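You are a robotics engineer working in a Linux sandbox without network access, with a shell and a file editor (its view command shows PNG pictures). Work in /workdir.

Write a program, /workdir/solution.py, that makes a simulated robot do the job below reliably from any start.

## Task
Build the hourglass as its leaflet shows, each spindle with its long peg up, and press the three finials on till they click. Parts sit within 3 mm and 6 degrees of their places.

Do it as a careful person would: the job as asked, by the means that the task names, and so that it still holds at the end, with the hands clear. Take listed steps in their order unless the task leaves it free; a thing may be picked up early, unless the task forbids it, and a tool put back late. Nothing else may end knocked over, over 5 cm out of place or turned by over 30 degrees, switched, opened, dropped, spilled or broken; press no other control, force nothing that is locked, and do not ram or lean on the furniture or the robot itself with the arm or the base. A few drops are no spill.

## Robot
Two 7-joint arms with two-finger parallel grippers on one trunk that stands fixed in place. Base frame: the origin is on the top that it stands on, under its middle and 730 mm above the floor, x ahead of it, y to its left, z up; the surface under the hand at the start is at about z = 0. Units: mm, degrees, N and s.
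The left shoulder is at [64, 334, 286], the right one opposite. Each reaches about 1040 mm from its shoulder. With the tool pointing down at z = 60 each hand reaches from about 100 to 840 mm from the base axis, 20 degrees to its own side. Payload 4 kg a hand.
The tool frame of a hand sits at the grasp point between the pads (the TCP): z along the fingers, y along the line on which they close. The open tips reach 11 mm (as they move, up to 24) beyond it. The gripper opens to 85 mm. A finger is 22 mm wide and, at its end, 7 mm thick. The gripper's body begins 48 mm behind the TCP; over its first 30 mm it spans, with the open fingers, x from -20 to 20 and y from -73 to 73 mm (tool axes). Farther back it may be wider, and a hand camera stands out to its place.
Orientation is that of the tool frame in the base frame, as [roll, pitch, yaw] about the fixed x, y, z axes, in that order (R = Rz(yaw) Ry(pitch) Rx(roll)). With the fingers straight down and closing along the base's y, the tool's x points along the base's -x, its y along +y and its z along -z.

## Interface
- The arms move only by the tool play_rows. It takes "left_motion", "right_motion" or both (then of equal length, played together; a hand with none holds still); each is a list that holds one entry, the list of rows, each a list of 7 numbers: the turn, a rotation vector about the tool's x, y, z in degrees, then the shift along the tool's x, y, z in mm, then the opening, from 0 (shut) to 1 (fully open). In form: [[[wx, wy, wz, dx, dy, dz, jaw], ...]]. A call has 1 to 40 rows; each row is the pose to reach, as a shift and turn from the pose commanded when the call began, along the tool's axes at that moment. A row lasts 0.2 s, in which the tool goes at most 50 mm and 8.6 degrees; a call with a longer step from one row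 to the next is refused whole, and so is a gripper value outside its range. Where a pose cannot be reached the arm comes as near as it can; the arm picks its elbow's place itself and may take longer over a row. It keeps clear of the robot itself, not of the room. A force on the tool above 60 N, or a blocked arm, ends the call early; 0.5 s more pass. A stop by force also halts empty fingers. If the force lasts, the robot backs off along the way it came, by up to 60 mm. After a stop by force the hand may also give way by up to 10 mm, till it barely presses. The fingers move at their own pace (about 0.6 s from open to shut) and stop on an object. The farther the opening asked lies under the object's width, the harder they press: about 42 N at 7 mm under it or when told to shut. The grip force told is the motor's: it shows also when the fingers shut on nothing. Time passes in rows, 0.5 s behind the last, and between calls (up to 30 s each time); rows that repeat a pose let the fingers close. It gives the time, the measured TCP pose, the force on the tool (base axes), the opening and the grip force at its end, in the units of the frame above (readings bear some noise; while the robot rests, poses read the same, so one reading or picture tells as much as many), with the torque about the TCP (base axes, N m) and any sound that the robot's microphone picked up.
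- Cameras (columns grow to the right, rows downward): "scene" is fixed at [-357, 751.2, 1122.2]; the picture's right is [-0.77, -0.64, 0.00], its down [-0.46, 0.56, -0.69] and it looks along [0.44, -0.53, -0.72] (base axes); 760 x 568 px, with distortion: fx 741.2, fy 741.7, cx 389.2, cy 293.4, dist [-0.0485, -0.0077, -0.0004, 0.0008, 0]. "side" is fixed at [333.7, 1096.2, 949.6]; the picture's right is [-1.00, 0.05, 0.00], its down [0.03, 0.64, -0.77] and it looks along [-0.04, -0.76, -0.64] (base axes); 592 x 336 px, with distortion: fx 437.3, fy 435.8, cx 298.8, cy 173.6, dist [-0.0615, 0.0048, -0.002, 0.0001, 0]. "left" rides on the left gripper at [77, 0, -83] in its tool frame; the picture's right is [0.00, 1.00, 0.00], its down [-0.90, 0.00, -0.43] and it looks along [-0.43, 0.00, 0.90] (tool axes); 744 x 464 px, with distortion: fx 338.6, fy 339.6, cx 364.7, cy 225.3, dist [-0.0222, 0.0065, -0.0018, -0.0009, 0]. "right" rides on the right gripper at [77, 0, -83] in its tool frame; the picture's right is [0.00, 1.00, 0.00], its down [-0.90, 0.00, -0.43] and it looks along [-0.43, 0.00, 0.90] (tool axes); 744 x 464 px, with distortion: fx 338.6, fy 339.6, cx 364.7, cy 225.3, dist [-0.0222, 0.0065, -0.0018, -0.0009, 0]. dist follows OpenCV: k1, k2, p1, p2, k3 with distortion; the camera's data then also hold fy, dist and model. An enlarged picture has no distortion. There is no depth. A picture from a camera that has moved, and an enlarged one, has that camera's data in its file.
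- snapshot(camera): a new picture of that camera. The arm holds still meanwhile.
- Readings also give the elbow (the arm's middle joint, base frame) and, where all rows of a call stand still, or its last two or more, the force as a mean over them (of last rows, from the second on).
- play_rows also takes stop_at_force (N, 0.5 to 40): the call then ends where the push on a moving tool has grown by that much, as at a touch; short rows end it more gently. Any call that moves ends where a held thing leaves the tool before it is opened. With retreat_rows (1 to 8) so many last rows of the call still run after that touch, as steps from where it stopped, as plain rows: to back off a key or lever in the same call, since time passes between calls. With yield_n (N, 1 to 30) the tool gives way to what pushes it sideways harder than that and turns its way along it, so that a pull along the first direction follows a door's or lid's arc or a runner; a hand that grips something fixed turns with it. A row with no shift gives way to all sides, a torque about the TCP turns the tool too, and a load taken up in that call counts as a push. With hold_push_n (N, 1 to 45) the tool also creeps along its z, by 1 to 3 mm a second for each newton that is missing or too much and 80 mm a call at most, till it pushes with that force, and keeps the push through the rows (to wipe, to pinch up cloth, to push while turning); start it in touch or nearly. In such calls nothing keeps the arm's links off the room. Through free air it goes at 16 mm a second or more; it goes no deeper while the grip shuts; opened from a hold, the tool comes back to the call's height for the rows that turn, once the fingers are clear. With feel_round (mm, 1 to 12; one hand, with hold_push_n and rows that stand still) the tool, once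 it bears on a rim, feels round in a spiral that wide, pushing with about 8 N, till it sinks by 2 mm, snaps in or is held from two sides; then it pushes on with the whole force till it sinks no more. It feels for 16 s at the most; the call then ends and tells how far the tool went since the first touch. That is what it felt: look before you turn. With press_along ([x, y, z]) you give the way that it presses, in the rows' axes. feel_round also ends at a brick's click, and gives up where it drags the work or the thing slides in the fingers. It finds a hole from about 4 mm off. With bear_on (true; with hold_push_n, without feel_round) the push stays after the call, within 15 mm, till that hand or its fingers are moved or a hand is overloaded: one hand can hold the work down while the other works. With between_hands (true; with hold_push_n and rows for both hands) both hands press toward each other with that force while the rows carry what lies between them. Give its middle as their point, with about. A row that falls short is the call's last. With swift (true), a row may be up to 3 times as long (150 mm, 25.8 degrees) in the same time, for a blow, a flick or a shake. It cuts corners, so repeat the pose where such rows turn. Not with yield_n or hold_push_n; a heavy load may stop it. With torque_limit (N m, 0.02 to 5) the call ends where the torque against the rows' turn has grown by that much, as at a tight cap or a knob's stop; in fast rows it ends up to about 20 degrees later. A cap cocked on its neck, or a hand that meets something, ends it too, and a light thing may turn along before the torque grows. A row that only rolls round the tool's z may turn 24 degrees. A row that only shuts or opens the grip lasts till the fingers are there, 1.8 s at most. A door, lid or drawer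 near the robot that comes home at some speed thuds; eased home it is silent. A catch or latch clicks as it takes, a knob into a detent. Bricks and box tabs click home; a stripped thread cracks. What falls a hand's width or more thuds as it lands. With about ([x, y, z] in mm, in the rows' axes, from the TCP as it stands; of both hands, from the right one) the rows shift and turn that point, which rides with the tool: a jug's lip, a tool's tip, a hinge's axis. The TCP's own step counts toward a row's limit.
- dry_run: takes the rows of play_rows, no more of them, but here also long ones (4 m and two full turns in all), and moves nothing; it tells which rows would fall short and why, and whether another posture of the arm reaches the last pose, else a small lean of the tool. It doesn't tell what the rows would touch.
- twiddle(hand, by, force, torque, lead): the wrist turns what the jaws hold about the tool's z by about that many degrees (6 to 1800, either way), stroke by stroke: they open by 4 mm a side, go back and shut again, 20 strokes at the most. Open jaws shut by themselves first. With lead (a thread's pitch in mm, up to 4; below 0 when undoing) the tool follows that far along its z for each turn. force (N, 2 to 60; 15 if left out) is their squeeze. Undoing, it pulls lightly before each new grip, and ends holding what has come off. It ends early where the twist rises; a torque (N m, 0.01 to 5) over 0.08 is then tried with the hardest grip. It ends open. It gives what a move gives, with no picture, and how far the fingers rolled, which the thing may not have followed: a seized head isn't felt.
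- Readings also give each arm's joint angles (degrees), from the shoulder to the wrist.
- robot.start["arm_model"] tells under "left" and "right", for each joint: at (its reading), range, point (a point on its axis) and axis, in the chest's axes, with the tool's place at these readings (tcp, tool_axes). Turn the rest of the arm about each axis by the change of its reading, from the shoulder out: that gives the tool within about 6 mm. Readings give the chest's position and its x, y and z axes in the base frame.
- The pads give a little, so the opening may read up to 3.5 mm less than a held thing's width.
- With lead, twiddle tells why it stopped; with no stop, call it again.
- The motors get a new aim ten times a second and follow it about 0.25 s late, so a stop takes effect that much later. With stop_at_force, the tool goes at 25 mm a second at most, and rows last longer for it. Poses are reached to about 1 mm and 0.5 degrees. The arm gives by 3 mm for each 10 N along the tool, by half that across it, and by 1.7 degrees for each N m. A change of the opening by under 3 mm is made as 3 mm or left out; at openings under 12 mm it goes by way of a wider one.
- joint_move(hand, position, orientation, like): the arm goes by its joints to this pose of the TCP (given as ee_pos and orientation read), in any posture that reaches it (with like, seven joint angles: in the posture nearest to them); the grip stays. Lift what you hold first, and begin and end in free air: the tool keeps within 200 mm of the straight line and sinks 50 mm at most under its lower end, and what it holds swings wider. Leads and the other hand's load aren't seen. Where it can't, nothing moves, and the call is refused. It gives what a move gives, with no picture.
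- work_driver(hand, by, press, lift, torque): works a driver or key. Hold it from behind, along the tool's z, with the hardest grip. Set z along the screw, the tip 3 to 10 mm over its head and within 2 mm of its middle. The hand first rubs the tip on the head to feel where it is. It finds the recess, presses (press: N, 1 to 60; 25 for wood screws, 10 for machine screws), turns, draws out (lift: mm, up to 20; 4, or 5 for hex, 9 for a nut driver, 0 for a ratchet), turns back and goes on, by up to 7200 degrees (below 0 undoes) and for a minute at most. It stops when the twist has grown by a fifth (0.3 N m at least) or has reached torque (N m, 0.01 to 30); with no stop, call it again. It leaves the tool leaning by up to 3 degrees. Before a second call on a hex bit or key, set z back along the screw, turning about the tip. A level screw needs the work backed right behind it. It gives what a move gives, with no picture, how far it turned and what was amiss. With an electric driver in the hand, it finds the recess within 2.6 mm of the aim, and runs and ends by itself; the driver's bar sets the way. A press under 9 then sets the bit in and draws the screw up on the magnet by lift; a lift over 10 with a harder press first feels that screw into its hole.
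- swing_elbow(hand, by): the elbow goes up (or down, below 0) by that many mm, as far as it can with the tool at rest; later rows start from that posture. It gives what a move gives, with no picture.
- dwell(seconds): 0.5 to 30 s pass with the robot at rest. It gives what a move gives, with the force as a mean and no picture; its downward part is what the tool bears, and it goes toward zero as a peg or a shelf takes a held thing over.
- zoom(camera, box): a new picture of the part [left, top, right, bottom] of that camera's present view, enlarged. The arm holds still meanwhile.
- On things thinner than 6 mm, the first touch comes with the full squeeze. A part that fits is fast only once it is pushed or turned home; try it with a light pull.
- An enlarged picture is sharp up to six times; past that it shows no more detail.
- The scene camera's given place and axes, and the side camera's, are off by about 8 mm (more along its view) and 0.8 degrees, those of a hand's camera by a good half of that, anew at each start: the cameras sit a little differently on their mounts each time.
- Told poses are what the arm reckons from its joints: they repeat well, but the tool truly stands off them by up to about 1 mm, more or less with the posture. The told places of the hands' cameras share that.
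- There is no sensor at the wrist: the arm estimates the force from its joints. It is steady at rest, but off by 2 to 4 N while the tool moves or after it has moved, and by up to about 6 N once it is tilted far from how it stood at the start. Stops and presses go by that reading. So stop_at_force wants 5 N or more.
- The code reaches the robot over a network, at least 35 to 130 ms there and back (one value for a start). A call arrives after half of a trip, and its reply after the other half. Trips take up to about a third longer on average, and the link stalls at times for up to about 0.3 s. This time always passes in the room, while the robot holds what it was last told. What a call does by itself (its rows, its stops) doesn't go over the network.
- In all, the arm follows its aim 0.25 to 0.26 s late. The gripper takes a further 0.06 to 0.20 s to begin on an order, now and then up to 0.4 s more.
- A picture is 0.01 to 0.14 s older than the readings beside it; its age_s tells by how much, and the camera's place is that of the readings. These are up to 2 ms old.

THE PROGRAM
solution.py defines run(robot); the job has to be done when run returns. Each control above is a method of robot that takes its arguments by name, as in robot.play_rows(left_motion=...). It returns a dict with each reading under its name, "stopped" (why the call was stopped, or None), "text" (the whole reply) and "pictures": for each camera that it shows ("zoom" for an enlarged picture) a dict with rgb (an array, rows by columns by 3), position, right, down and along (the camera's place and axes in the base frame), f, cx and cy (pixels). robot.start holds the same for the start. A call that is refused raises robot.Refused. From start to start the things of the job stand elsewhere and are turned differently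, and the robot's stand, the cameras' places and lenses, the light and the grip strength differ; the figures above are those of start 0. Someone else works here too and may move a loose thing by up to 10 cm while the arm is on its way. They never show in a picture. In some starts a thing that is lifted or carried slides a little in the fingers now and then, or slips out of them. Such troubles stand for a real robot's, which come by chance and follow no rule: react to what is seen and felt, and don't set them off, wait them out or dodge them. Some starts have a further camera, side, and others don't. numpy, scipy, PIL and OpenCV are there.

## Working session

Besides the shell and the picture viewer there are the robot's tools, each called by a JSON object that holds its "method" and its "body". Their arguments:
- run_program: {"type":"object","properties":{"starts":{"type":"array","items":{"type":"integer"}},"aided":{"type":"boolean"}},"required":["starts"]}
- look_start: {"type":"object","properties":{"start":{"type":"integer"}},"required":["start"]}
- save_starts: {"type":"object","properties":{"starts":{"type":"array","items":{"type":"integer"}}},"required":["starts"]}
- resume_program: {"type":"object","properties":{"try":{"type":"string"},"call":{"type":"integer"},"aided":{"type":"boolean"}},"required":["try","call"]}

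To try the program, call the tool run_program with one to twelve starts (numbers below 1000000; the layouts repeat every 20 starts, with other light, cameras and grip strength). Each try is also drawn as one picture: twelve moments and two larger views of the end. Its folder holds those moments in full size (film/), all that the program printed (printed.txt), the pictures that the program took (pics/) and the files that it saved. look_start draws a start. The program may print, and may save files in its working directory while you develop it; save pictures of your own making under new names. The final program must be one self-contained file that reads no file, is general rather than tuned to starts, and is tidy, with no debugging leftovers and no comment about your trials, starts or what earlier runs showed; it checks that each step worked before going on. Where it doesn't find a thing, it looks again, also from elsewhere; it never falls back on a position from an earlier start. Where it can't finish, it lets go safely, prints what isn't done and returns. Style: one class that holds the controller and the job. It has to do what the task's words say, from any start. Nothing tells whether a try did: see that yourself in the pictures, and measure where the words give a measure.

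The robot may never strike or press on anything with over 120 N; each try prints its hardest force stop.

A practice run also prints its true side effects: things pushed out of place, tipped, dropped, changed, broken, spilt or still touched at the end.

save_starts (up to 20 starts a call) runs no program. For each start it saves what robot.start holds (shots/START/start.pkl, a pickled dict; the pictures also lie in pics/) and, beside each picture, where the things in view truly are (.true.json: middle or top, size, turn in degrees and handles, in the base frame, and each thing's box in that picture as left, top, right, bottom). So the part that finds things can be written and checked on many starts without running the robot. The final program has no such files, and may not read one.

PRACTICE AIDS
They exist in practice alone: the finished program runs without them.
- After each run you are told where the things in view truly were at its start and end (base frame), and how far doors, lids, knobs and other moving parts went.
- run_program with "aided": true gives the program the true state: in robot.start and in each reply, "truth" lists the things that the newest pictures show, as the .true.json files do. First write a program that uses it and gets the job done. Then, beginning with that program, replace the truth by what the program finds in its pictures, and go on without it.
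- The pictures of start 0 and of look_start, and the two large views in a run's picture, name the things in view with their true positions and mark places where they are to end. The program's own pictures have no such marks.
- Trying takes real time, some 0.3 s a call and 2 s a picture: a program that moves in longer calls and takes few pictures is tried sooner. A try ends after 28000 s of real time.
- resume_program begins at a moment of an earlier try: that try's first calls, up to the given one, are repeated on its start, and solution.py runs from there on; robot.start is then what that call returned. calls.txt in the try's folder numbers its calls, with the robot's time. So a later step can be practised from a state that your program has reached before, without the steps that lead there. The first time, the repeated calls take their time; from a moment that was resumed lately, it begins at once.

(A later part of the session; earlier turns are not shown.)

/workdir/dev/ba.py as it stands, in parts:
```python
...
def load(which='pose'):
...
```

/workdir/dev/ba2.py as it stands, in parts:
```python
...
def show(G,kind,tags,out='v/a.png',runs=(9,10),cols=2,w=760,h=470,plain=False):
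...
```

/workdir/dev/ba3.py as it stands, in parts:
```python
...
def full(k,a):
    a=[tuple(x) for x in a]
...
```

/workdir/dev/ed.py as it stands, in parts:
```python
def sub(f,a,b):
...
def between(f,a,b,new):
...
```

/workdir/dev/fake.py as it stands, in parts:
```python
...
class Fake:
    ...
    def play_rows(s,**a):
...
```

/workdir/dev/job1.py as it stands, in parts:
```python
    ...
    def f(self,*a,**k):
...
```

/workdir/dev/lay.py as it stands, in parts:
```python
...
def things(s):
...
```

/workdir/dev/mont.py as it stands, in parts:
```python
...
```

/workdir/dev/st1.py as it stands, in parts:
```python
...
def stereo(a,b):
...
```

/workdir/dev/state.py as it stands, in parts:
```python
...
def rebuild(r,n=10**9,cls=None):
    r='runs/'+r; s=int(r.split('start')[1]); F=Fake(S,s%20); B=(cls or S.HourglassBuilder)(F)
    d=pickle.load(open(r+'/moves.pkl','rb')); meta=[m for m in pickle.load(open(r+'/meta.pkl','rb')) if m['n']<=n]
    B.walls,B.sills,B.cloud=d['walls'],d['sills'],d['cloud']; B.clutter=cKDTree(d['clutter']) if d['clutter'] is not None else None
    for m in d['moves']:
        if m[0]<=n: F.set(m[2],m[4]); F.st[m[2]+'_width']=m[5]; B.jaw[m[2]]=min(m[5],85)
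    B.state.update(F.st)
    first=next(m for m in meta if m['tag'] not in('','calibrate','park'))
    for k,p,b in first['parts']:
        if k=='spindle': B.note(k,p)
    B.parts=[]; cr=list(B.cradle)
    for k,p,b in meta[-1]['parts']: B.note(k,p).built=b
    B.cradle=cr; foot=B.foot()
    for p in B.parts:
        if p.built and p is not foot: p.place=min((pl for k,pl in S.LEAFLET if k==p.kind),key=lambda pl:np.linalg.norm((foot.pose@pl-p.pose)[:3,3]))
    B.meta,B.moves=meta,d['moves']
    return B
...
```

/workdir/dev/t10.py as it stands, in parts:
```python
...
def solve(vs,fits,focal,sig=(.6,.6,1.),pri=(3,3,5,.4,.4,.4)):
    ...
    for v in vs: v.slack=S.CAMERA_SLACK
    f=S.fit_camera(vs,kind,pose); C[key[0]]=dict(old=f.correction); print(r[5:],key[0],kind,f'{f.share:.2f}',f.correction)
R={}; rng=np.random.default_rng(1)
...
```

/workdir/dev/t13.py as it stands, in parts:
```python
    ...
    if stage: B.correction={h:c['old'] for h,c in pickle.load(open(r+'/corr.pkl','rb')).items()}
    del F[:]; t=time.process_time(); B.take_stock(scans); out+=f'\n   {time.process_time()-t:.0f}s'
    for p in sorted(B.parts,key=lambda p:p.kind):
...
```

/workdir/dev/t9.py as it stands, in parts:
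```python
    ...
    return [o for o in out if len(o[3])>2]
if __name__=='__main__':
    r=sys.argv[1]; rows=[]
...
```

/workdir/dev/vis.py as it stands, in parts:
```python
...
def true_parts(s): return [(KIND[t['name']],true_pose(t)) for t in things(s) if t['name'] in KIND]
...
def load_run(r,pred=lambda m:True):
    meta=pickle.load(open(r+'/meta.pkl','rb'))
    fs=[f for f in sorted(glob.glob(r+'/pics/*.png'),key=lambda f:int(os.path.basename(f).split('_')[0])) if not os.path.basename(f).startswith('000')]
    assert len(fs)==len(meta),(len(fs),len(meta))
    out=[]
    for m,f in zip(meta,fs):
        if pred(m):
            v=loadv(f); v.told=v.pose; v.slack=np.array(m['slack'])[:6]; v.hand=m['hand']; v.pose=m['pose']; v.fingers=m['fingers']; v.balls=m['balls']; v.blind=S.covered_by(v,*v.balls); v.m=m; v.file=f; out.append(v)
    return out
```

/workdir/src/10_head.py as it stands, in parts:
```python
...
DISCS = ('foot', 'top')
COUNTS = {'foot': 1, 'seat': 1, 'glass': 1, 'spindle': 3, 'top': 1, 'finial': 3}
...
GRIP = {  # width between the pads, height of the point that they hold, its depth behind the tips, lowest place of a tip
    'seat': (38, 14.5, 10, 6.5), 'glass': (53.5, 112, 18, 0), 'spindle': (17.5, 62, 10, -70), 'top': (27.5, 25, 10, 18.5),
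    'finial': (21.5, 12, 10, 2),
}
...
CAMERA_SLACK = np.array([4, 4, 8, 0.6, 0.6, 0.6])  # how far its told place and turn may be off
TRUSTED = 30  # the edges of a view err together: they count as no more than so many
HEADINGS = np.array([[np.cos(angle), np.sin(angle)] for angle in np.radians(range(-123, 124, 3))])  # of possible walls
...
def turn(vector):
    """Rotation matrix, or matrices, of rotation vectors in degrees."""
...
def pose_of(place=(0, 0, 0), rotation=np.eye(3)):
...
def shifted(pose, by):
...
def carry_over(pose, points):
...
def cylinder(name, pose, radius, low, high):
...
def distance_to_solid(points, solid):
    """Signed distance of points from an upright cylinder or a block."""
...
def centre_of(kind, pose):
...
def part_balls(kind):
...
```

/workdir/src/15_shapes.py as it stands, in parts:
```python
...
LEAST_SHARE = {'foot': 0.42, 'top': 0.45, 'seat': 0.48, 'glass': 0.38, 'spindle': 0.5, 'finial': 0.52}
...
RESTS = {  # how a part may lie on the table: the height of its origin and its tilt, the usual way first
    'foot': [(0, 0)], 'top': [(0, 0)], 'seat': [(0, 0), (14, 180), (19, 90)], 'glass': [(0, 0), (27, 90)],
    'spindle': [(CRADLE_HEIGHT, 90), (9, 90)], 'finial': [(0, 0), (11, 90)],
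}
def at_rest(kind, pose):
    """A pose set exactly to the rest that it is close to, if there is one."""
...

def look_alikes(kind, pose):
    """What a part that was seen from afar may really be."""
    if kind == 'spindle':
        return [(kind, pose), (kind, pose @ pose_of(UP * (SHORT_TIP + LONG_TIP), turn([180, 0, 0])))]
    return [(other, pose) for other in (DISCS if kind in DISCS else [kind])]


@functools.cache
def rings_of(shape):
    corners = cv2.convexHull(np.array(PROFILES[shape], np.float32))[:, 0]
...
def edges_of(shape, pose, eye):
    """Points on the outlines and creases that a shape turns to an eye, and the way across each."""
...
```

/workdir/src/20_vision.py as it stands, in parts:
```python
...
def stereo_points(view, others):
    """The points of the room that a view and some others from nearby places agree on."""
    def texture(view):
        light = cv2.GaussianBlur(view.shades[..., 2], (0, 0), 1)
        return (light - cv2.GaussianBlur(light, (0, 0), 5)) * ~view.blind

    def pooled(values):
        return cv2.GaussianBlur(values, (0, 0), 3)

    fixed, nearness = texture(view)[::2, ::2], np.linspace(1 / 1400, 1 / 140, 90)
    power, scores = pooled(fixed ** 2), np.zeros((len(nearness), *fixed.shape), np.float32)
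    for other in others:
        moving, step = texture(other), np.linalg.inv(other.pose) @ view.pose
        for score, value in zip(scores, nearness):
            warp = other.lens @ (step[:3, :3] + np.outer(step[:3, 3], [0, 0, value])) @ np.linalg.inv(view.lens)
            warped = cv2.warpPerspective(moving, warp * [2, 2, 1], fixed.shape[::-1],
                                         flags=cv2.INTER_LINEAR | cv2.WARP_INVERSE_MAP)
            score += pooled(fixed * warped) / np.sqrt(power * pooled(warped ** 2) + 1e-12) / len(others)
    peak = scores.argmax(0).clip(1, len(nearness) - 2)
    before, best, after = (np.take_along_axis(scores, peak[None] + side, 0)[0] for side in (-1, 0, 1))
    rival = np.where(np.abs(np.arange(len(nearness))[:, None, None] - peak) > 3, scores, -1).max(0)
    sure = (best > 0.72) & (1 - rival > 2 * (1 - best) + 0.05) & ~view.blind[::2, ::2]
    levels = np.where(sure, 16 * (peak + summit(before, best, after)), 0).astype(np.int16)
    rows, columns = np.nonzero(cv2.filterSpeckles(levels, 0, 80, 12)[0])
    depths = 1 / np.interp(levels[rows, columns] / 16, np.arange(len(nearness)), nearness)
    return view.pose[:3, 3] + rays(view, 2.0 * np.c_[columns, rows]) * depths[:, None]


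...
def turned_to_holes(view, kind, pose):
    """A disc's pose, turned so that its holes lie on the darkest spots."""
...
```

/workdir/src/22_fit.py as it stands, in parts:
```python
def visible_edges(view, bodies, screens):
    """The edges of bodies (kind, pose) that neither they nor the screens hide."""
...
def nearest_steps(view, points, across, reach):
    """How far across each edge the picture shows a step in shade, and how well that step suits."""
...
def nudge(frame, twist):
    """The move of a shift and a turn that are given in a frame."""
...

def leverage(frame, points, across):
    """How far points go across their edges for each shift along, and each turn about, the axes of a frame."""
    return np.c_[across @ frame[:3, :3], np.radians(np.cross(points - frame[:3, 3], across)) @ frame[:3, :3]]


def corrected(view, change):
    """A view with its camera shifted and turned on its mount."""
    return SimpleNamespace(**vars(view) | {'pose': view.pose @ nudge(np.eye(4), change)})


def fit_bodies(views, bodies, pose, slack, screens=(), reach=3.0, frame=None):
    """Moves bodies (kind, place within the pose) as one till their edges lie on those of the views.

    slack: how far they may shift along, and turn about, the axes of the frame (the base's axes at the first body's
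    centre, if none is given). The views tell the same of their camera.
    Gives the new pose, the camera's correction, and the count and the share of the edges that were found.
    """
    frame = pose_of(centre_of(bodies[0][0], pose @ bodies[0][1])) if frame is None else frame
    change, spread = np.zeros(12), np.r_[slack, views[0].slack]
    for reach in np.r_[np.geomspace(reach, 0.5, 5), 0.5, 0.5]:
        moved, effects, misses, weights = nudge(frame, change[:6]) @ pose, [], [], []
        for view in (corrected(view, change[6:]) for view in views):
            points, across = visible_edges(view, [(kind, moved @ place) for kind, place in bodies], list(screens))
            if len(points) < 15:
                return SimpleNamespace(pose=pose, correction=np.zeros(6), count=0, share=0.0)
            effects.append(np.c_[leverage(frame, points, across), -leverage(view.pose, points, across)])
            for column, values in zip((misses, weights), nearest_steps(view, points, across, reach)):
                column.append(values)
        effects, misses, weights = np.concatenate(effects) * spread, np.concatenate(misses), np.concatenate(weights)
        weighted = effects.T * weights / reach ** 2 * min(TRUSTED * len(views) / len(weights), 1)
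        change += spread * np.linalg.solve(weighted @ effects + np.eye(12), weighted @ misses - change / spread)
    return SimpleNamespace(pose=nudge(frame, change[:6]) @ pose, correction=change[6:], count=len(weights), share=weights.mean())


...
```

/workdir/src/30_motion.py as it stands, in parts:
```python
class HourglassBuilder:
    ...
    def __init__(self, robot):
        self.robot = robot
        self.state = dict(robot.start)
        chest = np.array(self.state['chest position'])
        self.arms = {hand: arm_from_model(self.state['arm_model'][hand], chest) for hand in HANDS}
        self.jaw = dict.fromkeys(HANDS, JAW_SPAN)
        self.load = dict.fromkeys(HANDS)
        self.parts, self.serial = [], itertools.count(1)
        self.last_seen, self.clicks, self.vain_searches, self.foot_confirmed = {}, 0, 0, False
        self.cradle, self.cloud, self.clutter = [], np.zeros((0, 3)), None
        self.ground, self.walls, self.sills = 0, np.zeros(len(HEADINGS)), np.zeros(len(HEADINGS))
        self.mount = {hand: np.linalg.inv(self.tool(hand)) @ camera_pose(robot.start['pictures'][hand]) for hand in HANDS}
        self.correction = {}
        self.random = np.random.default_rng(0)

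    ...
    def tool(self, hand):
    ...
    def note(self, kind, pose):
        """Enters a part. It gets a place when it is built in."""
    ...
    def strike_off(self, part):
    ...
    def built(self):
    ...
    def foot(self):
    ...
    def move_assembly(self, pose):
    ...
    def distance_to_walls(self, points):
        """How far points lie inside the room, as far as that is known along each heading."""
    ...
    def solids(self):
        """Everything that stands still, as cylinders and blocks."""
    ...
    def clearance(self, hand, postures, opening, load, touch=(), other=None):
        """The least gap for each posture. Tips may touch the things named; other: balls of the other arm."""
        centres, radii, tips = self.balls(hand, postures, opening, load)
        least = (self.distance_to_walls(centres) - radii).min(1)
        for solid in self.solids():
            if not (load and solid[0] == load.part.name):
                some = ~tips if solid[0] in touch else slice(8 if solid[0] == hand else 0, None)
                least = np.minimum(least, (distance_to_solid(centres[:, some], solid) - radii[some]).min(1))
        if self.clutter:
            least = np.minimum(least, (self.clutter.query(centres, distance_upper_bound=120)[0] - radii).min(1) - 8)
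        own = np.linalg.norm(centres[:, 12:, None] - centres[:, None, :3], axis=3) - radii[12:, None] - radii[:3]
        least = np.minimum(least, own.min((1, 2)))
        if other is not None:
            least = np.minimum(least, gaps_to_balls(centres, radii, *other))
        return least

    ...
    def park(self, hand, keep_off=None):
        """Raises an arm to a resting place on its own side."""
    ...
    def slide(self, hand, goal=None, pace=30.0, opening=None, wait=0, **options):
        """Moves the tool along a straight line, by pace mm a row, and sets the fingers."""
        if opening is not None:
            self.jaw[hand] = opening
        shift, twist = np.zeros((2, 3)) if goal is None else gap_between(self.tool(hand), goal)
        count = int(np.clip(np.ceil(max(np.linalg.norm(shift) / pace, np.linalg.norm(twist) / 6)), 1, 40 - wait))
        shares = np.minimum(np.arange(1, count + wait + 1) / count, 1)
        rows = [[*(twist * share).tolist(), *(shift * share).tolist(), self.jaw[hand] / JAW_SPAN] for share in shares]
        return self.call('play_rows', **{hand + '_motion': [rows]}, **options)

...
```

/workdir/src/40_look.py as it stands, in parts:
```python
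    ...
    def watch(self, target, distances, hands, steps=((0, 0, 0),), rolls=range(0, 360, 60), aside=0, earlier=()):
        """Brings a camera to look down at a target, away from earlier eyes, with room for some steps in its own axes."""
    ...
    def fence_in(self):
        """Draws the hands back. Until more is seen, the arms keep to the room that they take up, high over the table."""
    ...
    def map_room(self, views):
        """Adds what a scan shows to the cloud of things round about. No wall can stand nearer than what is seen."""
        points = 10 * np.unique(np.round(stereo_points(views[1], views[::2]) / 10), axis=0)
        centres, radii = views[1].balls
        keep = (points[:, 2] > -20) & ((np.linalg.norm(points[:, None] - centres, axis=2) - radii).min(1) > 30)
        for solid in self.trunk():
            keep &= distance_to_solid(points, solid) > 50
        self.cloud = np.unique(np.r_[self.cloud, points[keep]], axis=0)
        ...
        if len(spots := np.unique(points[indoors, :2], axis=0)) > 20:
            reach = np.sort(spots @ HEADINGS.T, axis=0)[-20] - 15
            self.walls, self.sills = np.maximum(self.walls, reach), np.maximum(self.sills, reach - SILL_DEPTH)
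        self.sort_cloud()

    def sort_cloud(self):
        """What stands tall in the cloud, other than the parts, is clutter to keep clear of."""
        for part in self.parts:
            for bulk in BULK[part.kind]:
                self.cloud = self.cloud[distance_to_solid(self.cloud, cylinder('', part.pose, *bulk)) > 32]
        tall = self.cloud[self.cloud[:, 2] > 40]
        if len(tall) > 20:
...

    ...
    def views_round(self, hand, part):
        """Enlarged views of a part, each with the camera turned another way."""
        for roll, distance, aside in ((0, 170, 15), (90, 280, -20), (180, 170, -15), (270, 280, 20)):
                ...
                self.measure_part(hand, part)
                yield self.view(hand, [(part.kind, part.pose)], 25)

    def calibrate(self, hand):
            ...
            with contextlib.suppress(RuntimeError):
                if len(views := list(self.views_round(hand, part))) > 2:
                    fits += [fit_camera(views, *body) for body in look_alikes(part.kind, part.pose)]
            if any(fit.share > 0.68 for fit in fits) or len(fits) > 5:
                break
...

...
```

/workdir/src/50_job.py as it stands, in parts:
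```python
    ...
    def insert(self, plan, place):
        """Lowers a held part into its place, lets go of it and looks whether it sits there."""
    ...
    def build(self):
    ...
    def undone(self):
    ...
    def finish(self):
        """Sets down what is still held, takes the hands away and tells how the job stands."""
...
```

```bash
cd /workdir; cat dev/ed.py; cat dev/build.sh; cat > dev/t16.py <<'E'
# stereo of all survey scans, with two depth ranges -> cache
import sys; sys.path[:0]=['.','dev']
from vis import *
import inspect
src=inspect.getsource(S.stereo_points).replace('1 / 140, 90','1 / 90, 140'); ns=dict(vars(S)); exec(src,ns); wide=ns['stereo_points']
for r in sys.argv[1:]:
    meta=pickle.load(open(r+'/meta.pkl','rb')); k=next((i for i,m in enumerate(meta) if m['tag']!=''),len(meta))
    V=load_run(r,lambda m:m['n']<=meta[k-1]['n']); out=[]
    for i in range(0,len(V)-2,3):
        vs=V[i:i+3]; out.append(dict(old=S.stereo_points(vs[1],vs[::2]).astype(np.float32),new=wide(vs[1],vs[::2]).astype(np.float32),eye=vs[1].pose,balls=vs[1].balls))
    pickle.dump(out,open(r+'/stereo.pkl','wb'))
E
export OMP_NUM_THREADS=1; time (ls -d runs/01[345]_* runs/012_start{1,13,14,4} | xargs -P2 -n2 python dev/t16.py)
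```

```text
def sub(f,a,b):
    f=f if '/' in f else __import__('glob').glob(f'/workdir/src/{f}*.py')[0]
    s=open(f).read(); assert s.count(a)==1,(f,s.count(a),a); open(f,'w').write(s.replace(a,b))
def between(f,a,b,new):
    f=f if '/' in f else __import__('glob').glob(f'/workdir/src/{f}*.py')[0]
    s=open(f).read(); i=s.index(a); j=s.index(b,i+1) if b else len(s); open(f,'w').write(s[:i]+new+s[j:])
#!/bin/bash
cd /workdir; cat src/[1-8]*.py "$@" > solution.py
Still running in the background as job /tmp/bash_jobs.1000/4f886a5aa9f5 (pid 5938).
```

```bash
cd /workdir; cat > dev/t17.py <<'E'
import sys; sys.path[:0]=['.','dev']
from vis import *
for r in sorted(glob.glob('runs/*/stereo.pkl'),key=lambda r:int(r.split('start')[1].split('/')[0])%20):
    s=int(r.split('start')[1].split('/')[0]); D=pickle.load(open(r,'rb'))
    yaw=[t['yaw'] for t in things(s%20) if t['name']=='hourglass leaflet'][0]; h=45 if yaw>-65 else 0
    for hh in (h,h-90):
        H=S.turn([0,0,hh])[:2,0]; row=''
        for key in('old','new'):
            out=[]
            for d in D:
                p=10*np.unique(np.round(d[key]/10),axis=0); p=p[(p[:,2]>-20)&(p[:,2]<390)&(np.linalg.norm(p[:,:2]-d['eye'][:2,3],axis=1)<800)]
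                sp=np.unique(p[:,:2],axis=0); out.append(np.sort(sp@H)[-20] if len(sp)>20 else 0)
            o=np.sort(out)[::-1]; row+=f' {key} '+' '.join(f'{x:4.0f}' for x in o[:4])+' first '+' '.join(f'{x:4.0f}' for x in out[:2])+' |'
        print(f'{s:2d} {hh:3d}',row,end='' if hh==h else '\n') if hh==h else print(row.split('|')[1][:25])
E
python dev/t17.py
```

```text
 0   0  old  720  720  720  720 first  720  720 | new  720  720  720  720 first  720  720 | new  810  810  810  800 
 0   0  old  720  720  720  720 first  720  710 | new  720  720  720  720 first  720  710 | new  820  800  580  550 
21   0  old  780  770  770  770 first  770  770 | new  780  770  770  770 first  770  770 | new  880  880  860  810 
 1   0  old  770  770  760  760 first  760  680 | new  770  770  760  760 first  760  680 | new  860  850  610  600 
 2   0  old  770  770  770  770 first  770  760 | new  770  770  770  770 first  770  760 | new  820  810  810  810 
 2   0  old  770  770  770  760 first  760  760 | new  770  770  770  760 first  760  760 | new  830  810  810  550 
 3   0  old  670  670  670  670 first  670  670 | new  670  670  670  670 first  670  670 | new  870  860  850  600 
 3   0  old  670  660  660  650 first  660  670 | new  670  660  660  650 first  660  670 | new  130   90  -50 -290 
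 4   0  old  770  770  770  760 first  770  760 | new  770  770  770  760 first  770  760 | new  910  910  910  420 
24   0  old  770  770  770  770 first  770  760 | new  770  770  770  770 first  770  760 | new  930  920  910  910 
 5   0  old  760  760  760  760 first  760  680 | new  760  760  760  760 first  760  680 | new  660  660  660  640 
 5   0  old  780  770  770  510 first  770  510 | new  770  770  770  510 first  770  510 | new  240  180   20  -20 
26   0  old  770  770  770  770 first  770  760 | new  770  770  770  770 first  770  760 | new  780  760  760  760 
27   0  old  780  770  770  770 first  760  760 | new  780  770  770  770 first  760  760 | new  970  970  750  700 
 8  45  old  580  573  573  566 first  566  573 | new  580  573  573  566 first  566  573 | new 1174 1167 1167 1153 
 8  45  old  573  573  566  566 first  566  552 | new  573  573  566  566 first  566  552 | new 1188 1181 1167  898 
29   0  old  690  670  670  670 first  660  660 | new  690  670  670  670 first  660  670 | new 1270 1250  880  870 
30  45  old 1039  573  573  566 first 1039  552 | new 1047  573  573  566 first 1047  552 | new 1082 1068 1061 1061 Traceback (most recent call last):
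  File "/workdir/dev/t17.py", line 5, in <module>
    yaw=[t['yaw'] for t in things(s%20) if t['name']=='hourglass leaflet'][0]; h=45 if yaw>-65 else 0
        ~~~~~~~~~~~~~~~~~~~~~~~~~~~~~~~~~~~~~~~~~~~~~~~~~~~~~~~~~~~~~~~~~~^^^
IndexError: list index out of range
```

```bash
cd /workdir; cp -r src dev/src_015; python - <<'E'
import sys; sys.path.insert(0,'/workdir/dev')
from ed import *
# A: calibration starts from where each view puts the part
between('22','def fit_bodies(',None,'''def settle(change, spread, effects, misses, weights):
    """A least squares step: the change that mends the misses and keeps within its spread."""
    weighted = (effects * spread).T * weights
    return change + spread * np.linalg.solve(weighted @ effects * spread + np.eye(12), weighted @ misses - change / spread)


def fit_bodies(views, bodies, pose, slack, screens=(), reach=3.0, frame=None):
    """Moves bodies (kind, place within the pose) as one till their edges lie on those of the views.

    slack: how far they may shift along, and turn about, the axes of the frame (the base's axes at the first body's
    centre, if none is given). The views tell the same of their camera.
    Gives the new pose, the camera's correction, and the count and the share of the edges that were found.
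    """
    frame = pose_of(centre_of(bodies[0][0], pose @ bodies[0][1])) if frame is None else frame
    change = np.zeros(12)
    for reach in np.r_[np.geomspace(reach, 0.5, 5), 0.5, 0.5]:
        moved, rows = nudge(frame, change[:6]) @ pose, []
        for view in (corrected(view, change[6:]) for view in views):
            points, across = visible_edges(view, [(kind, moved @ place) for kind, place in bodies], list(screens))
            if len(points) < 15:
                return SimpleNamespace(pose=pose, correction=np.zeros(6), count=0, share=0.0)
            rows.append((effects_of(frame, view, points, across), *nearest_steps(view, points, across, reach)))
        effects, misses, found = map(np.concatenate, zip(*rows))
        weights = found / reach ** 2 * min(TRUSTED * len(views) / len(found), 1)
        change = settle(change, np.r_[slack, views[0].slack], effects, misses, weights)
    return SimpleNamespace(pose=nudge(frame, change[:6]) @ pose, correction=change[6:], count=len(found), share=found.mean())


def fit_part(views, kind, pose, *arguments, **options):
    """The fit of one part, with the evidence that it is there: above zero, it is."""
    fit = fit_bodies(views, [(kind, np.eye(4))], pose, *arguments, **options)
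    fit.kind, fit.evidence = kind, (fit.share - LEAST_SHARE[kind]) * fit.count / len(views)
    return fit


def fit_camera(views, kind, poses):
    """The fit of a camera's correction to views of a part on the table, given the pose that each view alone suggests."""
    frame, slack, rows = pose_of(poses[0][:3, 3]), (20, 20, 0.02, 0.02, 0.02, 4), []
    for view, pose in zip(views, poses):
        points, across, _ = edges_of(kind, poses[0], view.pose[:3, 3])
        misses = ((carry_over(pose @ np.linalg.inv(poses[0]), points) - points) * across).sum(1)
        rows.append((effects_of(frame, view, points, across), misses, np.full(len(points), 10 / len(points))))
    change = settle(np.zeros(12), np.r_[slack, CAMERA_SLACK], *map(np.concatenate, zip(*rows)))
    pose, correction = nudge(frame, change[:6]) @ poses[0], change[6:]
    for reach in (4, 3, 2):
        moved = [corrected(view, correction) for view in views]
        pose = turned_to_holes(moved[0], kind, pose) if kind in DISCS else pose
        fit = fit_part(moved, kind, at_rest(kind, pose), slack, reach=reach)
        pose, correction = fit.pose, correction + fit.correction
    fit.correction = correction
    return fit
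''')
between('22','def leverage(','def corrected(','''def effects_of(frame, view, points, across):
    """How far points go across their edges for each shift and turn of a body in its frame, and of the camera."""
    return np.hstack([sign * np.c_[across @ axes[:3, :3], np.radians(np.cross(points - axes[:3, 3], across)) @ axes[:3, :3]]
                      for sign, axes in ((1, frame), (-1, view.pose))])


''')
sub('40',"yield self.view(hand, [(part.kind, part.pose)], 25)","yield self.view(hand, [(part.kind, part.pose)], 25), part.pose")
sub('40','"""Enlarged views of a part, each with the camera turned another way."""','"""Enlarged views of a part, each with the camera turned another way, and the pose that each suggests."""')
sub('40','''                if len(views := list(self.views_round(hand, part))) > 2:
                    fits += [fit_camera(views, *body) for body in look_alikes(part.kind, part.pose)]
''','''                if len(looks := list(self.views_round(hand, part))) > 2:
                    views, poses = zip(*looks)
                    fits += [fit_camera(views, kind, poses) for kind in (DISCS if part.kind in DISCS else [part.kind])]
''')
between('15','def look_alikes(','@functools.cache\ndef rings_of','')
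E
dev/build.sh; cat > dev/t18.py <<'E'
# calibration replay
import sys; sys.path[:0]=['.','dev']
from vis import *
for r in sys.argv[1:]:
    meta=pickle.load(open(r+'/meta.pkl','rb')); V=load_run(r,lambda m:m['tag']=='calibrate'); log=[l for l in open(r+'/log.txt') if l.startswith('   camera')]
    groups={}
    for a,b in zip(V,V[1:]):
        if b.lens[0,0]>a.lens[0,0]*1.005 and b.m['n']==a.m['n']+1:
            d=[(np.linalg.norm(p[1]-q[1]),i) for i,(p,q) in enumerate(zip(a.m['parts'],b.m['parts']))]; i=max(d)[1]
            groups.setdefault((b.hand,i),[]).append((b,b.m['parts'][i][1],b.m['parts'][i][0]))
    for (h,i),g in groups.items():
        if len(g)>2:
            views,poses,kinds=zip(*g); fs=[S.fit_camera(views,k,poses) for k in (S.DISCS if kinds[0] in S.DISCS else kinds[:1])]; f=max(fs,key=lambda f:f.share)
            print(r[5:],h,f.kind,len(g),f'{f.share:.2f}',f.correction)
    print('      old',' '.join(l[10:].strip().replace('  ',' ') for l in log if float(l.split()[2])>.6))
E
export OMP_NUM_THREADS=1; ls -d runs/015_start{32,21,30,27,36,29} | xargs -P2 -n3 python dev/t18.py
```

```text
015_start30 left spindle 4 0.26 [ 57.89  -9.88 -82.78  -5.11 -12.34   6.65]
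015_start30 left spindle 3 0.78 [ 4.12 -1.34  4.92  0.39  0.54  0.01]
015_start30 left spindle 4 0.29 [22.29 63.   33.94 12.16 -1.   -8.38]
015_start30 right foot 4 0.70 [ 2.91  7.44 -4.66  0.84 -0.21 -0.21]
      old spindle 0.77 [ 5.07 -1.26 4.4  0.41 0.29 0.05] foot 0.70 [ 2.6  6.81 -4.77 0.7 -0.15 -0.22]
015_start32 left spindle 4 0.77 [ 4.78 -5.01 -0.68  0.26  0.16 -0.28]
015_start32 left spindle 4 0.77 [ 5.46 -5.12 -0.95  0.23 -0.03 -0.07]
015_start32 left spindle 4 0.76 [ 5.07 -5.66 -1.29  0.1   0.04 -0.14]
      old 
015_start36 left spindle 4 0.84 [ 2.5   0.42 -1.97 -0.05 -0.16 -0.14]
015_start36 right foot 4 0.74 [ 2.87 -2.26  7.93 -0.15 -0.23  0.  ]
      old spindle 0.84 [ 2.49 0.41 -1.97 -0.05 -0.16 -0.14] foot 0.74 [ 2.87 -2.24 7.94 -0.15 -0.23 0. ]
015_start21 left foot 4 0.63 [-5.05  2.6   0.85  0.47 -0.04 -0.42]
015_start21 left spindle 4 0.74 [-5.22  0.78  0.04  0.03 -0.03 -0.26]
015_start21 right foot 4 0.74 [ 5.1  -3.56 -2.01 -0.03 -0.14  0.04]
      old foot 0.63 [-5.11 2.51 0.83 0.45 -0.03 -0.41] spindle 0.74 [-5.21 0.8  0.04 0.03 -0.03 -0.26] foot 0.74 [ 5.11 -3.5 -2.  -0.02 -0.14 0.03]
015_start27 left top 4 0.69 [-0.5  -0.88  9.58 -0.15 -0.52 -0.12]
015_start27 right foot 4 0.73 [ 0.2   2.22 -2.19  0.35  0.17  0.08]
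      old top 0.69 [-0.49 -0.87 9.58 -0.15 -0.52 -0.12] foot 0.73 [ 0.19 2.22 -2.19 0.35 0.17 0.08]
015_start29 left spindle 4 0.84 [ 4.31  6.1   5.56 -0.02 -0.02 -0.23]
015_start29 left spindle 4 0.84 [ 2.79  5.42  5.28 -0.19  0.29 -0.12]
015_start29 left foot 4 0.76 [ 3.8   5.81  6.01 -0.08  0.05 -0.13]
015_start29 right foot 4 0.67 [-2.11  4.47 -4.33  0.47  0.11 -0.05]
015_start29 right spindle 4 0.82 [-4.25  2.78 -5.42  0.06  0.49  0.03]
      old foot 0.76 [ 3.76 5.77 6.  -0.08 0.06 -0.13] foot 0.67 [-2.11 4.47 -4.33 0.47 0.11 -0.04] spindle 0.82 [-4.25 2.78 -5.42 0.06 0.49 0.03]
```

```bash
cd /workdir; grep -v '^  #' runs/015_start30/log.txt | sed -n 5,48p | cut -c1-170; grep -v '^  #' runs/015_start21/log.txt | sed -n 10,30p | cut -c1-170
```

```text
> park left
> park right
   noted foot 1 [ 242.64 -257.22   11.  ] off [-0.4  5.8  0. ] yaw -0.2 tilt 0.0/0
   noted spindle 2 [207.46 198.19  21.  ] off [-8.9  0.6  0. ] yaw -0.8 tilt 90.0/90
   noted top 3 [ 450.81 -294.15    8.  ] off [-0.2  4.8  0. ] yaw -0.1 tilt 0.0/0
   noted spindle 4 [235.58 154.73  21.  ] off [-3.8  2.2  0. ] yaw -0.5 tilt 90.0/90
   noted spindle 5 [258.55 110.22  21.  ] off [-3.8  1.7  0. ] yaw -0.5 tilt 90.0/90
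   noted glass 6 [ 281.51 -102.64   72.  ] off [-0.5  4.4  0. ] tilt 0.0/0
   noted seat 7 [ 159.6  -167.17    7.  ] off [-1.4  4.8  0. ] tilt 0.0/0
   noted finial 8 [157.68 -26.6   12.5 ] off [-6.3  0.4 -0.5] tilt 0.0/0
   noted finial 9 [ 18.76 241.46  12.5 ] off [-4.2 10.5 -0.5] tilt 0.0/0
   noted finial 10 [123.01 -76.57  12.5 ] off [-4.   4.4 -0.5] tilt 0.0/0
> calibrate left
   PART spindle shares 0.75 0.35 0.32 0.71 0.51 moved [-4.12 -7.56  0.  ] off [-7.9 -5.9  0. ] yaw -0.4 tilt 90.0/90
   PART spindle shares 0.76 0.74 0.74 0.34 0.34 0.33 0.20 moved [ 5.52 10.31  0.  ] off [-2.4  4.5  0. ] yaw -0.2 tilt 90.0/90
   PART spindle shares 0.73 0.71 0.34 0.30 0.31 moved [ 6.97 -2.26  0.  ] off [4.6 2.2 0. ] yaw -0.3 tilt 90.0/90
   PART spindle shares 0.52 0.46 0.39 0.64 0.34 0.31 0.25 moved [-1.6  -8.92  0.  ] off [-10.3 -13.7   0. ] yaw 179.4 tilt 90.0/90
   camera spindle 0.41 [ 4.11 -4.19 18.82  0.08 -0.71  0.16]
   camera spindle 0.33 [-3.14 -0.67 20.32  1.08  0.43  0.49]
   PART spindle shares 0.76 0.75 0.74 0.32 0.30 0.29 0.43 moved [-2.49 -7.13  0.  ] off [-6.3 -4.9  0. ] yaw -0.5 tilt 90.0/90
   PART spindle shares 0.79 0.74 0.36 0.76 0.35 0.35 0.21 moved [1.95 8.9  0.  ] off [-4.3  4.   0. ] yaw -0.3 tilt 90.0/90
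   PART spindle shares 0.53 0.72 0.28 0.35 0.31 0.39 0.31 moved [10.6  -1.27  0.  ] off [6.3 2.7 0. ] yaw -0.2 tilt 90.0/90
   PART spindle shares 0.75 0.40 0.43 0.42 0.37 0.54 0.22 moved [0. 0. 0.] off [6.3 2.7 0. ] yaw -0.2 tilt 90.0/90
   PART spindle shares 0.74 0.29 0.74 0.32 0.27 0.32 0.31 moved [ 2.85 -6.42  0.  ] off [-6.  -5.8  0. ] yaw -0.5 tilt 90.0/90
   PART spindle shares 0.79 0.75 0.35 0.33 0.72 0.38 0.19 moved [ 25.36 -35.78   0.  ] off [-3.7  3.5  0. ] yaw -0.2 tilt 90.0/90
   PART spindle shares 0.73 0.72 0.72 0.30 0.35 0.30 0.30 moved [ 8.69 -3.04  0.  ] off [5.  0.5 0. ] yaw -0.2 tilt 90.0/90
   PART spindle shares 0.73 0.39 0.77 0.75 0.42 0.37 0.21 moved [ -5.98 -10.31   0.  ] off [-1.  -9.9  0. ] yaw -0.6 tilt 90.0/90
   camera spindle 0.77 [ 5.07 -1.26  4.4   0.41  0.29  0.05]
   camera spindle 0.36 [-0.27 -1.82 14.76  0.1   0.78  0.87]
> calibrate right
   PART foot shares 0.64 0.64 moved [ 0.22 -1.39  0.  ] off [-0.1  4.4  0. ] yaw 0.1 tilt 0.0/0
   PART foot shares 0.71 0.72 moved [ 0.7 -0.2  0. ] off [0.6 4.2 0. ] yaw -0.2 tilt 0.0/0
> park left
   PART foot shares 0.77 0.38 moved [ 1.34 -8.31  0.  ] off [ 1.9 -4.1  0. ] yaw -0.1 tilt 0.0/0
   PART foot shares 0.76 0.76 moved [-5.1   3.94  0.  ] off [-3.2 -0.2  0. ] yaw -0.4 tilt 0.0/0
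   camera foot 0.70 [ 2.6   6.81 -4.77  0.7  -0.15 -0.22]
   camera top 0.52 [ 2.18  5.91 -1.04  0.93  0.02 -0.13]
   noted foot 11 [ 242.03 -259.62   11.  ] off [-1.   3.4  0. ] yaw 0.3 tilt 0.0/0
   noted spindle 12 [213.71 197.56  21.  ] off [-2.6  0.   0. ] yaw -0.6 tilt 90.0/90
   noted top 13 [ 450.11 -295.49    8.  ] off [-0.9  3.5  0. ] yaw 0.4 tilt 0.0/0
   noted spindle 14 [239.32 154.92  21.  ] off [-0.   2.4  0. ] yaw -0.4 tilt 90.0/90
   noted spindle 15 [262.56 110.66  21.  ] off [0.2 2.1 0. ] yaw -0.4 tilt 90.0/90
   noted glass 16 [ 281.61 -102.62   72.  ] off [-0.4  4.4  0. ] tilt 0.0/0
   noted seat 17 [ 160.93 -167.58    7.  ] off [-0.1  4.4  0. ] tilt 0.0/0
   noted finial 10 [202.03 375.85  12.5 ] off [ 3.   0.8 -0.5] tilt 0.0/0
> calibrate left
   PART foot shares 0.67 0.24 moved [11.2  -6.75  0.  ] off [ 5.6 -0.7  0. ] yaw 0.2 tilt 0.0/0
   PART foot shares 0.68 0.68 moved [-4.   -3.68  0.  ] off [ 1.6 -4.4  0. ] yaw 0.0 tilt 0.0/0
   PART foot shares 0.62 0.63 moved [-1.6   0.38  0.  ] off [-0. -4.  0.] yaw -0.4 tilt 0.0/0
   PART foot shares 0.70 0.26 moved [-4.35  8.79  0.  ] off [-4.4  4.8 -0. ] yaw -0.1 tilt 0.0/0
   camera foot 0.63 [-5.11  2.51  0.83  0.45 -0.03 -0.41]
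   camera top 0.50 [-3.66 -1.11  4.55 -0.02 -0.25 -0.61]
   PART spindle shares 0.71 0.74 0.73 0.30 0.32 0.31 0.25 moved [8.26 3.27 0.  ] off [ 4.7 -0.7  0. ] yaw -0.4 tilt 90.0/90
   PART spindle shares 0.74 0.73 0.33 0.35 0.75 0.34 0.74 moved [-1.02 -1.07  0.  ] off [ 3.6 -1.8  0. ] yaw -0.3 tilt 90.0/90
   PART spindle shares 0.73 0.32 0.54 0.41 0.68 0.36 0.40 moved [-8.43 -0.79  0.  ] off [-4.8 -2.6  0. ] yaw -0.4 tilt 90.0/90
   PART spindle shares 0.80 0.35 0.77 0.71 0.36 0.33 0.26 moved [2.33 6.22 0.  ] off [-2.5  3.6  0. ] yaw -0.4 tilt 90.0/90
   camera spindle 0.74 [-5.21  0.8   0.04  0.03 -0.03 -0.26]
   camera spindle 0.35 [-1.02 -0.7   9.49  0.17 -0.83  0.56]
> calibrate right
   PART foot shares 0.75 0.27 moved [ 0.46 -8.57  0.  ] off [-3.9 -3.8  0. ] yaw 0.7 tilt 0.0/0
   PART foot shares 0.78 0.75 moved [-0.82  7.29  0.  ] off [-4.8  3.5  0. ] yaw 0.4 tilt 0.0/0
   PART foot shares 0.74 0.23 moved [8.69 1.2  0.  ] off [3.9 4.7 0. ] yaw 0.5 tilt 0.0/0
   PART foot shares 0.80 0.77 moved [ 0.81 -6.9   0.  ] off [ 4.7 -2.2  0. ] yaw 0.5 tilt 0.0/0
   camera foot 0.74 [ 5.11 -3.5  -2.   -0.02 -0.14  0.03]
   camera top 0.52 [ 5.81 -3.78  1.53  0.31 -0.32  0.12]
```

```bash
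cd /workdir; python - <<'E'
import sys; sys.path.insert(0,'/workdir/dev')
from ed import *
sub('30',"self.ground, self.walls, self.sills = 0, np.zeros(len(HEADINGS)), np.zeros(len(HEADINGS))",
 "self.ground, (self.walls, self.sills, self.farthest) = 0, np.zeros((3, len(HEADINGS)))")
sub('40','''No wall can stand nearer than what is seen."""''','''No wall can stand nearer than what two scans show."""''')
sub('40','''            reach = np.sort(spots @ HEADINGS.T, axis=0)[-20] - 15
''','''            reach, self.farthest = np.sort([np.sort(spots @ HEADINGS.T, axis=0)[-20] - 15, self.farthest], axis=0)
''')
sub('40','''                self.cloud = self.cloud[distance_to_solid(self.cloud, cylinder('', part.pose, *bulk)) > 32]
''','''                blur = np.where(self.cloud[:, 2] < 90, 65, 32)
                self.cloud = self.cloud[distance_to_solid(self.cloud, cylinder('', part.pose, *bulk)) > blur]
''')
sub('30',"least = np.minimum(least, own.min((1, 2)))","least = np.minimum(least, own.min((1, 2)) - 25)")
E
dev/build.sh; cat > dev/sim.py <<'E'
"""The job's logic and planning on the kinematic stand-in, with perfect sight and with injected troubles."""
import sys; sys.path[:0]=['.','dev']
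from state import *
import io,contextlib
RUN={}
for r in sorted(glob.glob('runs/01[2-9]_*/moves.pkl')):
    if 'walls' in pickle.load(open(r,'rb')) and '013_' not in r and '015_start30' not in r: RUN[int(r.split('start')[1].split('/')[0])%20]=r
RUN.setdefault(10,'runs/015_start30/moves.pkl')
def layout(s):
    T=true_parts(s); r=RUN[s].replace('moves','meta'); seen=[m for m in pickle.load(open(r,'rb'))if m['parts']]
    for m in seen[::-1]:
        if len(m['parts'])==10 and sum(b for k,p,b in m['parts'])==1:
            for k,p,b in m['parts']:
                if sum(kk==k for kk,_ in T)<S.COUNTS[k] and all(np.linalg.norm((p-q)[:3,3])>30 for kk,q in T): T.append((k,p))
    return T
class Sim(S.HourglassBuilder):
    def __init__(s,lay,seed,pdrop=0,pmove=0):
        super().__init__(Fake(S,lay)); s.lay=lay; s.rng=np.random.default_rng(seed); s.pdrop,s.pmove=pdrop,pmove; s.events=[]; s.fallen=[]; s.fuse=None
    def survey(s):
        d=pickle.load(open(RUN.get(s.lay),'rb')); s.fence_in(); s.ground=0; s.walls,s.sills,s.cloud=d['walls'],d['sills'],d['cloud']
        if s.lay==10: s.walls=np.minimum(s.walls,pickle.load(open(RUN[8],'rb'))['walls']); s.sills=s.walls-80
        for k,p in layout(s.lay): s.note(k,p)
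        s.sort_cloud()
    def free(s,kind,pose,me=None,gap=0):
        B=np.array(S.part_balls(kind)); c=S.carry_over(pose,B[:,:3]); r=B[:,3]-1
        names=[p.name for p in (s.built() if me is s.foot() else [me] if me else [])]+['table']
        ok=all((S.distance_to_solid(c,so)-r).min()>gap for so in s.solids() if so[0] not in names)
        return ok and s.distance_to_walls(c).min()>30 and (not s.clutter or s.clutter.query(c)[0].min()>55) and c[:,0].min()>-20
    def call(s,control,**a):
        if control=='play_rows':
            rep=s.robot.play_rows(**a)
            for h in S.HANDS:
                if s.load[h]: s.robot.st[h+'_width']=S.GRIP[s.load[h].kind][0]
            s.state.update(s.robot.st); return dict(rep)
        r=super().call(control,**a); h=a.get('hand')
        if h and s.load[h] and s.fuse is not None:
            s.fuse-=1
            if s.fuse<0:
                L=s.load[h]; s.fuse=None; at=S.centre_of(L.kind,s.tool(h)@L.pose); s.load[h]=None; L.part.pose=s.tool(h)@L.pose; s.strike_off(L.part)
                rests=S.RESTS[L.kind][L.kind=='spindle':]
                for n in range(999):
                    ht,tilt=rests[s.rng.integers(len(rests))]; p=S.pose_of(S.UP*ht,S.turn([0,0,s.rng.uniform(0,360)])@S.turn([0,tilt,0]))
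                    p=S.shifted(p,(at-S.centre_of(L.kind,p)+s.rng.normal(0,30+n,3))*[1,1,0])
                    if s.free(L.kind,p): break
                s.fallen.append((L.kind,p)); s.events.append(f'drop {L.kind} {S.centre_of(L.kind,p)[:2].round()} tilt {tilt}'); s.robot.st[h+'_width']=0
                raise RuntimeError('slipped')
        return r
    def grip(s,hand,part):
        s.jaw[hand]=0; s.state[hand+'_width']=s.robot.st[hand+'_width']=S.GRIP[part.kind][0]
        s.load[hand]=SimpleNamespace(part=part,kind=part.kind,pose=np.linalg.inv(s.tool(hand))@part.pose)
        s.fuse=s.rng.integers(3) if s.rng.random()<s.pdrop else None
        return True
    def shove(s,part):
        if s.rng.random()<s.pmove:
            for n in range(99):
                p=S.shifted(part.pose,S.turn([0,0,s.rng.uniform(0,360)])[:,0]*s.rng.uniform(50,100))
                if s.free(part.kind,p,part,20 if part.kind!='foot' else 70):
                    s.events.append(f'move {part.kind} {p[:2,3].round()}'); part.pose=p
                    if part.kind=='foot': s.move_assembly(p)
                    raise RuntimeError('moved')
    def view(s,*a,**k): pass
    def scan(s,target,distances,hands=S.HANDS,earlier=()):
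        s.watch(target,distances,hands,((45,0,0),(0,0,0),(0,45,0)),earlier=earlier); return []
    def measure_part(s,hand,part):
        if part.kind!='spindle': s.shove(part)
    def measure_load(s,hand): pass
    def measure_assembly(s,hand):
        if len(s.built())==1: s.shove(s.foot())
    def in_place(s,*a): return True
    def lower(s,hand,goal,*a): s.slide(hand,goal); return 0
    def press(s,*a): s.clicks+=1
    def search(s,kind,place):
        for h in S.HANDS: s.park(h)
        s.scan(s.last_seen.pop(kind,np.zeros(3))*[1,1,0],(330,400,470)); s.note(*s.fallen.pop()).stray=True
    def persist(s,attempts,done,action,*a):
        def act(*a):
            try: action(*a)
            except RuntimeError as e:
                if str(e) not in('slipped','moved'): s.events.append(str(e))
                raise
        return super().persist(attempts,done,act,*a)
    def set_down(s,hand): s.events.append('set '+s.load[hand].kind); super().set_down(hand)
def brief(ev): return '; '.join(k+(f' x{n}' if (n:=len(list(g)))>1 else '') for k,g in S.itertools.groupby(ev))
if __name__=='__main__':
    pd,pm=float(sys.argv[1]),float(sys.argv[2])
    for seed in map(int,sys.argv[3:]):
        t=time.process_time(); B=Sim(seed%20,seed,pd,pm)
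        with contextlib.redirect_stdout(io.StringIO()): B.build(); u=B.undone(); B.finish()
        print(seed,'FAIL '+u[0] if u else 'ok',f'{time.process_time()-t:.0f}s',brief(B.events)[-420:] if u or len(B.events)<1 or os.environ.get('V') else len(B.events),flush=True)
E
export OMP_NUM_THREADS=1 V=1; time (seq 0 19 | xargs -P2 -n5 timeout 560 python dev/sim.py 0 0 2>&1 | cut -c1-300)
```

```text
Still running in the background as job /tmp/bash_jobs.1000/a017e6544514 (pid 6193).
```

```bash
cd /workdir; cat /tmp/bash_jobs.1000/a017e6544514/stdout; for s in 24 35 38; do grep -B3 -m1 '> find_assembly' runs/015_start$s/log.txt | cut -c1-150; done; for f in runs/01[2-5]*/log.txt; do grep -h -B1 'has slipped' $f | cut -c1-75 | tr '\n' ' '; grep -q 'has slipped' $f && echo $f; done
```

```text
  #298 pr t591 490.1 -7.2 254.9 F 2.0 -1.9 0.1 w 28.0 (1s)
   LOAD top share 0.84 best 0.84 n 351 moved [-0.54 -0.21  0.52] 0.3 off [-0.1 -0.1 -0.8] yaw -0.2 tilt 0.4/0
   HOSTS top share 0.48 n 777 moved [-0.3  -0.95  0.19] 0.2 off [ 0.6 -0.5  0.3] yaw -0.1 tilt 0.0/0
> find_assembly 
  #215 pr t444 502.9 -66.0 203.3 F 3.4 -1.8 0.4 w 17.7 (1s)
   LOAD spindle share 0.77 best 0.77 n 614 moved [-0.15 -0.18  0.88] 0.1 off [-0.2 -0.3 -0.5] tilt 0.1/0
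   HOSTS spindle share 0.46 n 255 moved [ 0.    0.17 -0.36] 0.6 off [-0.1  0.1 -0.1] yaw -0.1 tilt 0.0/0
> find_assembly 
  #298 pl t580 381.7 -51.4 254.4 F -0.4 0.9 -0.3 w 27.2 (1s)
   LOAD top share 0.81 best 0.81 n 355 moved [0.1  0.14 0.48] 0.5 off [ 0.4 -0.5 -0.9] yaw 0.4 tilt 0.5/0
   HOSTS top share 0.48 n 806 moved [-0.86 -0.02  0.01] -0.4 off [0.5 0.5 0.2] yaw -0.1 tilt 0.0/0
> find_assembly 
  #272 jr t722 597.1 244.8 199.2 F 5.1 -2.6 -1.4 w 0.0 (4s) head pan, tilt: Setback at the spindle: the spindle has slipped out of the right hand. runs/012_start11/log.txt
  #232 jl t487 342.3 143.3 123.9 F 0.6 -0.2 -0.5 w 0.0 (8s) stopped (left h Setback at the spindle: the spindle has slipped out of the left hand. runs/012_start13/log.txt
  #167 jl t348 230.1 -72.6 119.3 F 0.7 0.3 0.1 w 0.0 (5s) heard: thud stopp Setback: the spindle has slipped out of the left hand. runs/013_start8/log.txt
  #386 pl t760 437.0 363.0 82.0 F -3.3 0.1 0.9 w 0.0 (2s) stopped in row 4  Setback: the finial has slipped out of the left hand. runs/015_start24/log.txt
  #279 jr t573 306.6 -271.0 257.4 F -0.6 0.2 0.3 w 0.0 (4s) stopped (right  Setback: the top has slipped out of the right hand. runs/015_start27/log.txt
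  #220 pr t451 114.3 -806.3 173.4 F -1.0 -1.1 -0.2 w 0.0 (3s) stopped in ro Setback: the glass has slipped out of the right hand. --   #336 jl t724 345.0 -54.5 113.9 F 1.3 -1.1 2.6 w 0.0 (14s) stopped (left h Setback: the spindle has slipped out of the left hand. runs/015_start29/log.txt
```

```bash
cd /workdir; grep -h HOSTS runs/01[2-5]*/log.txt | awk '{print $2, int($4*20)/20}' | sort | uniq -c | awk '{printf "%s:%s:%s  ",$2,$3,$1}'; echo; grep -h 'PLACED' runs/01[2-5]*/log.txt | awk '{print $2 $3, int($5*20)/20}' | sort | uniq -c | awk '{printf "%s:%s:%s  ",$2,$3,$1}'; sleep 420; cat /tmp/bash_jobs.1000/a017e6544514/stdout
```

```text
finial:0.55:3  finial:0.6:6  finial:0.65:22  finial:0.7:23  finial:0.75:8  finial:0.8:1  glass:0:1  glass:0.5:2  glass:0.55:9  glass:0.6:16  glass:0.65:17  glass:0.7:6  glass:0.75:6  glass:0.8:2  glass:0.85:1  seat:0.35:1  seat:0.55:1  seat:0.7:3  seat:0.75:21  seat:0.8:24  seat:0.85:7  spindle:0.1:1  spindle:0.15:3  spindle:0.2:1  spindle:0.25:4  spindle:0.3:6  spindle:0.4:1  spindle:0.45:1  spindle:0.5:4  spindle:0.55:16  spindle:0.6:24  spindle:0.65:29  spindle:0.7:34  spindle:0.75:21  spindle:0.8:3  top:0:1  top:0.45:6  top:0.5:8  top:0.55:30  top:0.6:15  top:0.65:5  
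finialTrue:0.7:1  finialTrue:0.8:5  finialTrue:0.85:7  glassFalse:0:1  glassFalse:0.5:5  glassFalse:0.55:1  glassTrue:0.5:3  glassTrue:0.55:10  glassTrue:0.6:5  glassTrue:0.65:4  glassTrue:0.75:1  seatTrue:0.7:1  seatTrue:0.75:8  seatTrue:0.8:7  seatTrue:0.85:8  spindleFalse:0.15:1  spindleFalse:0.2:3  spindleFalse:0.3:1  spindleFalse:0.45:2  spindleTrue:0.55:1  spindleTrue:0.6:5  spindleTrue:0.65:13  spindleTrue:0.7:18  spindleTrue:0.75:21  spindleTrue:0.8:4  topFalse:0:1  topFalse:0.15:1  topFalse:0.2:5  topFalse:0.25:2  topFalse:0.3:1  topTrue:0.65:1  topTrue:0.7:3  topTrue:0.75:12  topTrue:0.8:1  
```

```bash
cd /workdir; grep -h -B1 'PLACED glass False' runs/01[2-5]*/log.txt | cut -c1-140 | head -8; grep -l 'PLACED glass False' runs/01[2-5]*/log.txt; sleep 200; cat /tmp/bash_jobs.1000/a017e6544514/stdout | tail -22
```

```text
   HOSTS glass share 0.64 n 537 moved [-0.04  0.11  0.65] 0.0 off [-0.6  0.2  5.1] yaw 0.4 tilt 0.7/0
   PLACED glass False share 0.54 n 531 tilt 0.5 off [-1.  -0.8 -0.6] tilt 0.5/0
--
   HOSTS glass share 0.69 n 534 moved [-0.11 -0.01  1.94] -0.0 off [-0.6 -0.2  6.2] yaw 0.2 tilt 0.7/0
   PLACED glass False share 0.54 n 533 tilt 0.7 off [-0.8 -0.4 -0.2] tilt 0.7/0
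--
   HOSTS glass share 0.69 n 536 moved [0.16 0.03 1.41] -0.0 off [-0.7 -0.2  5.9] yaw 0.2 tilt 0.6/0
   PLACED glass False share 0.55 n 530 tilt 0.6 off [-0.9 -1.  -0.7] tilt 0.6/0
runs/013_start2/log.txt
runs/015_start29/log.txt
4 ok 65s 
7 ok 92s 
10 ok 70s 
8 ok 66s 
11 ok 140s 
12 ok 75s 
Traceback (most recent call last):
  File "/workdir/dev/sim.py", line 88, in <module>
    with contextlib.redirect_stdout(io.StringIO()): B.build(); u=B.undone(); B.finish()
                                                    ~~~~~~~^^
  File "/workdir/solution.py", line 1545, in build
    self.survey()
    ~~~~~~~~~~~^^
  File "/workdir/dev/sim.py", line 20, in survey
    d=pickle.load(open(RUN.get(s.lay),'rb')); s.fence_in(); s.ground=0; s.walls,s.sills,s.cloud=d['walls'],d['sills'],d['cloud']
                  ~~~~^^^^^^^^^^^^^^^^^^^^^
TypeError: expected str, bytes or os.PathLike object, not NoneType
15 ok 137s 
16 ok 99s 
17 ok 86s 
18 ok 62s 
19 ok 72s 
```

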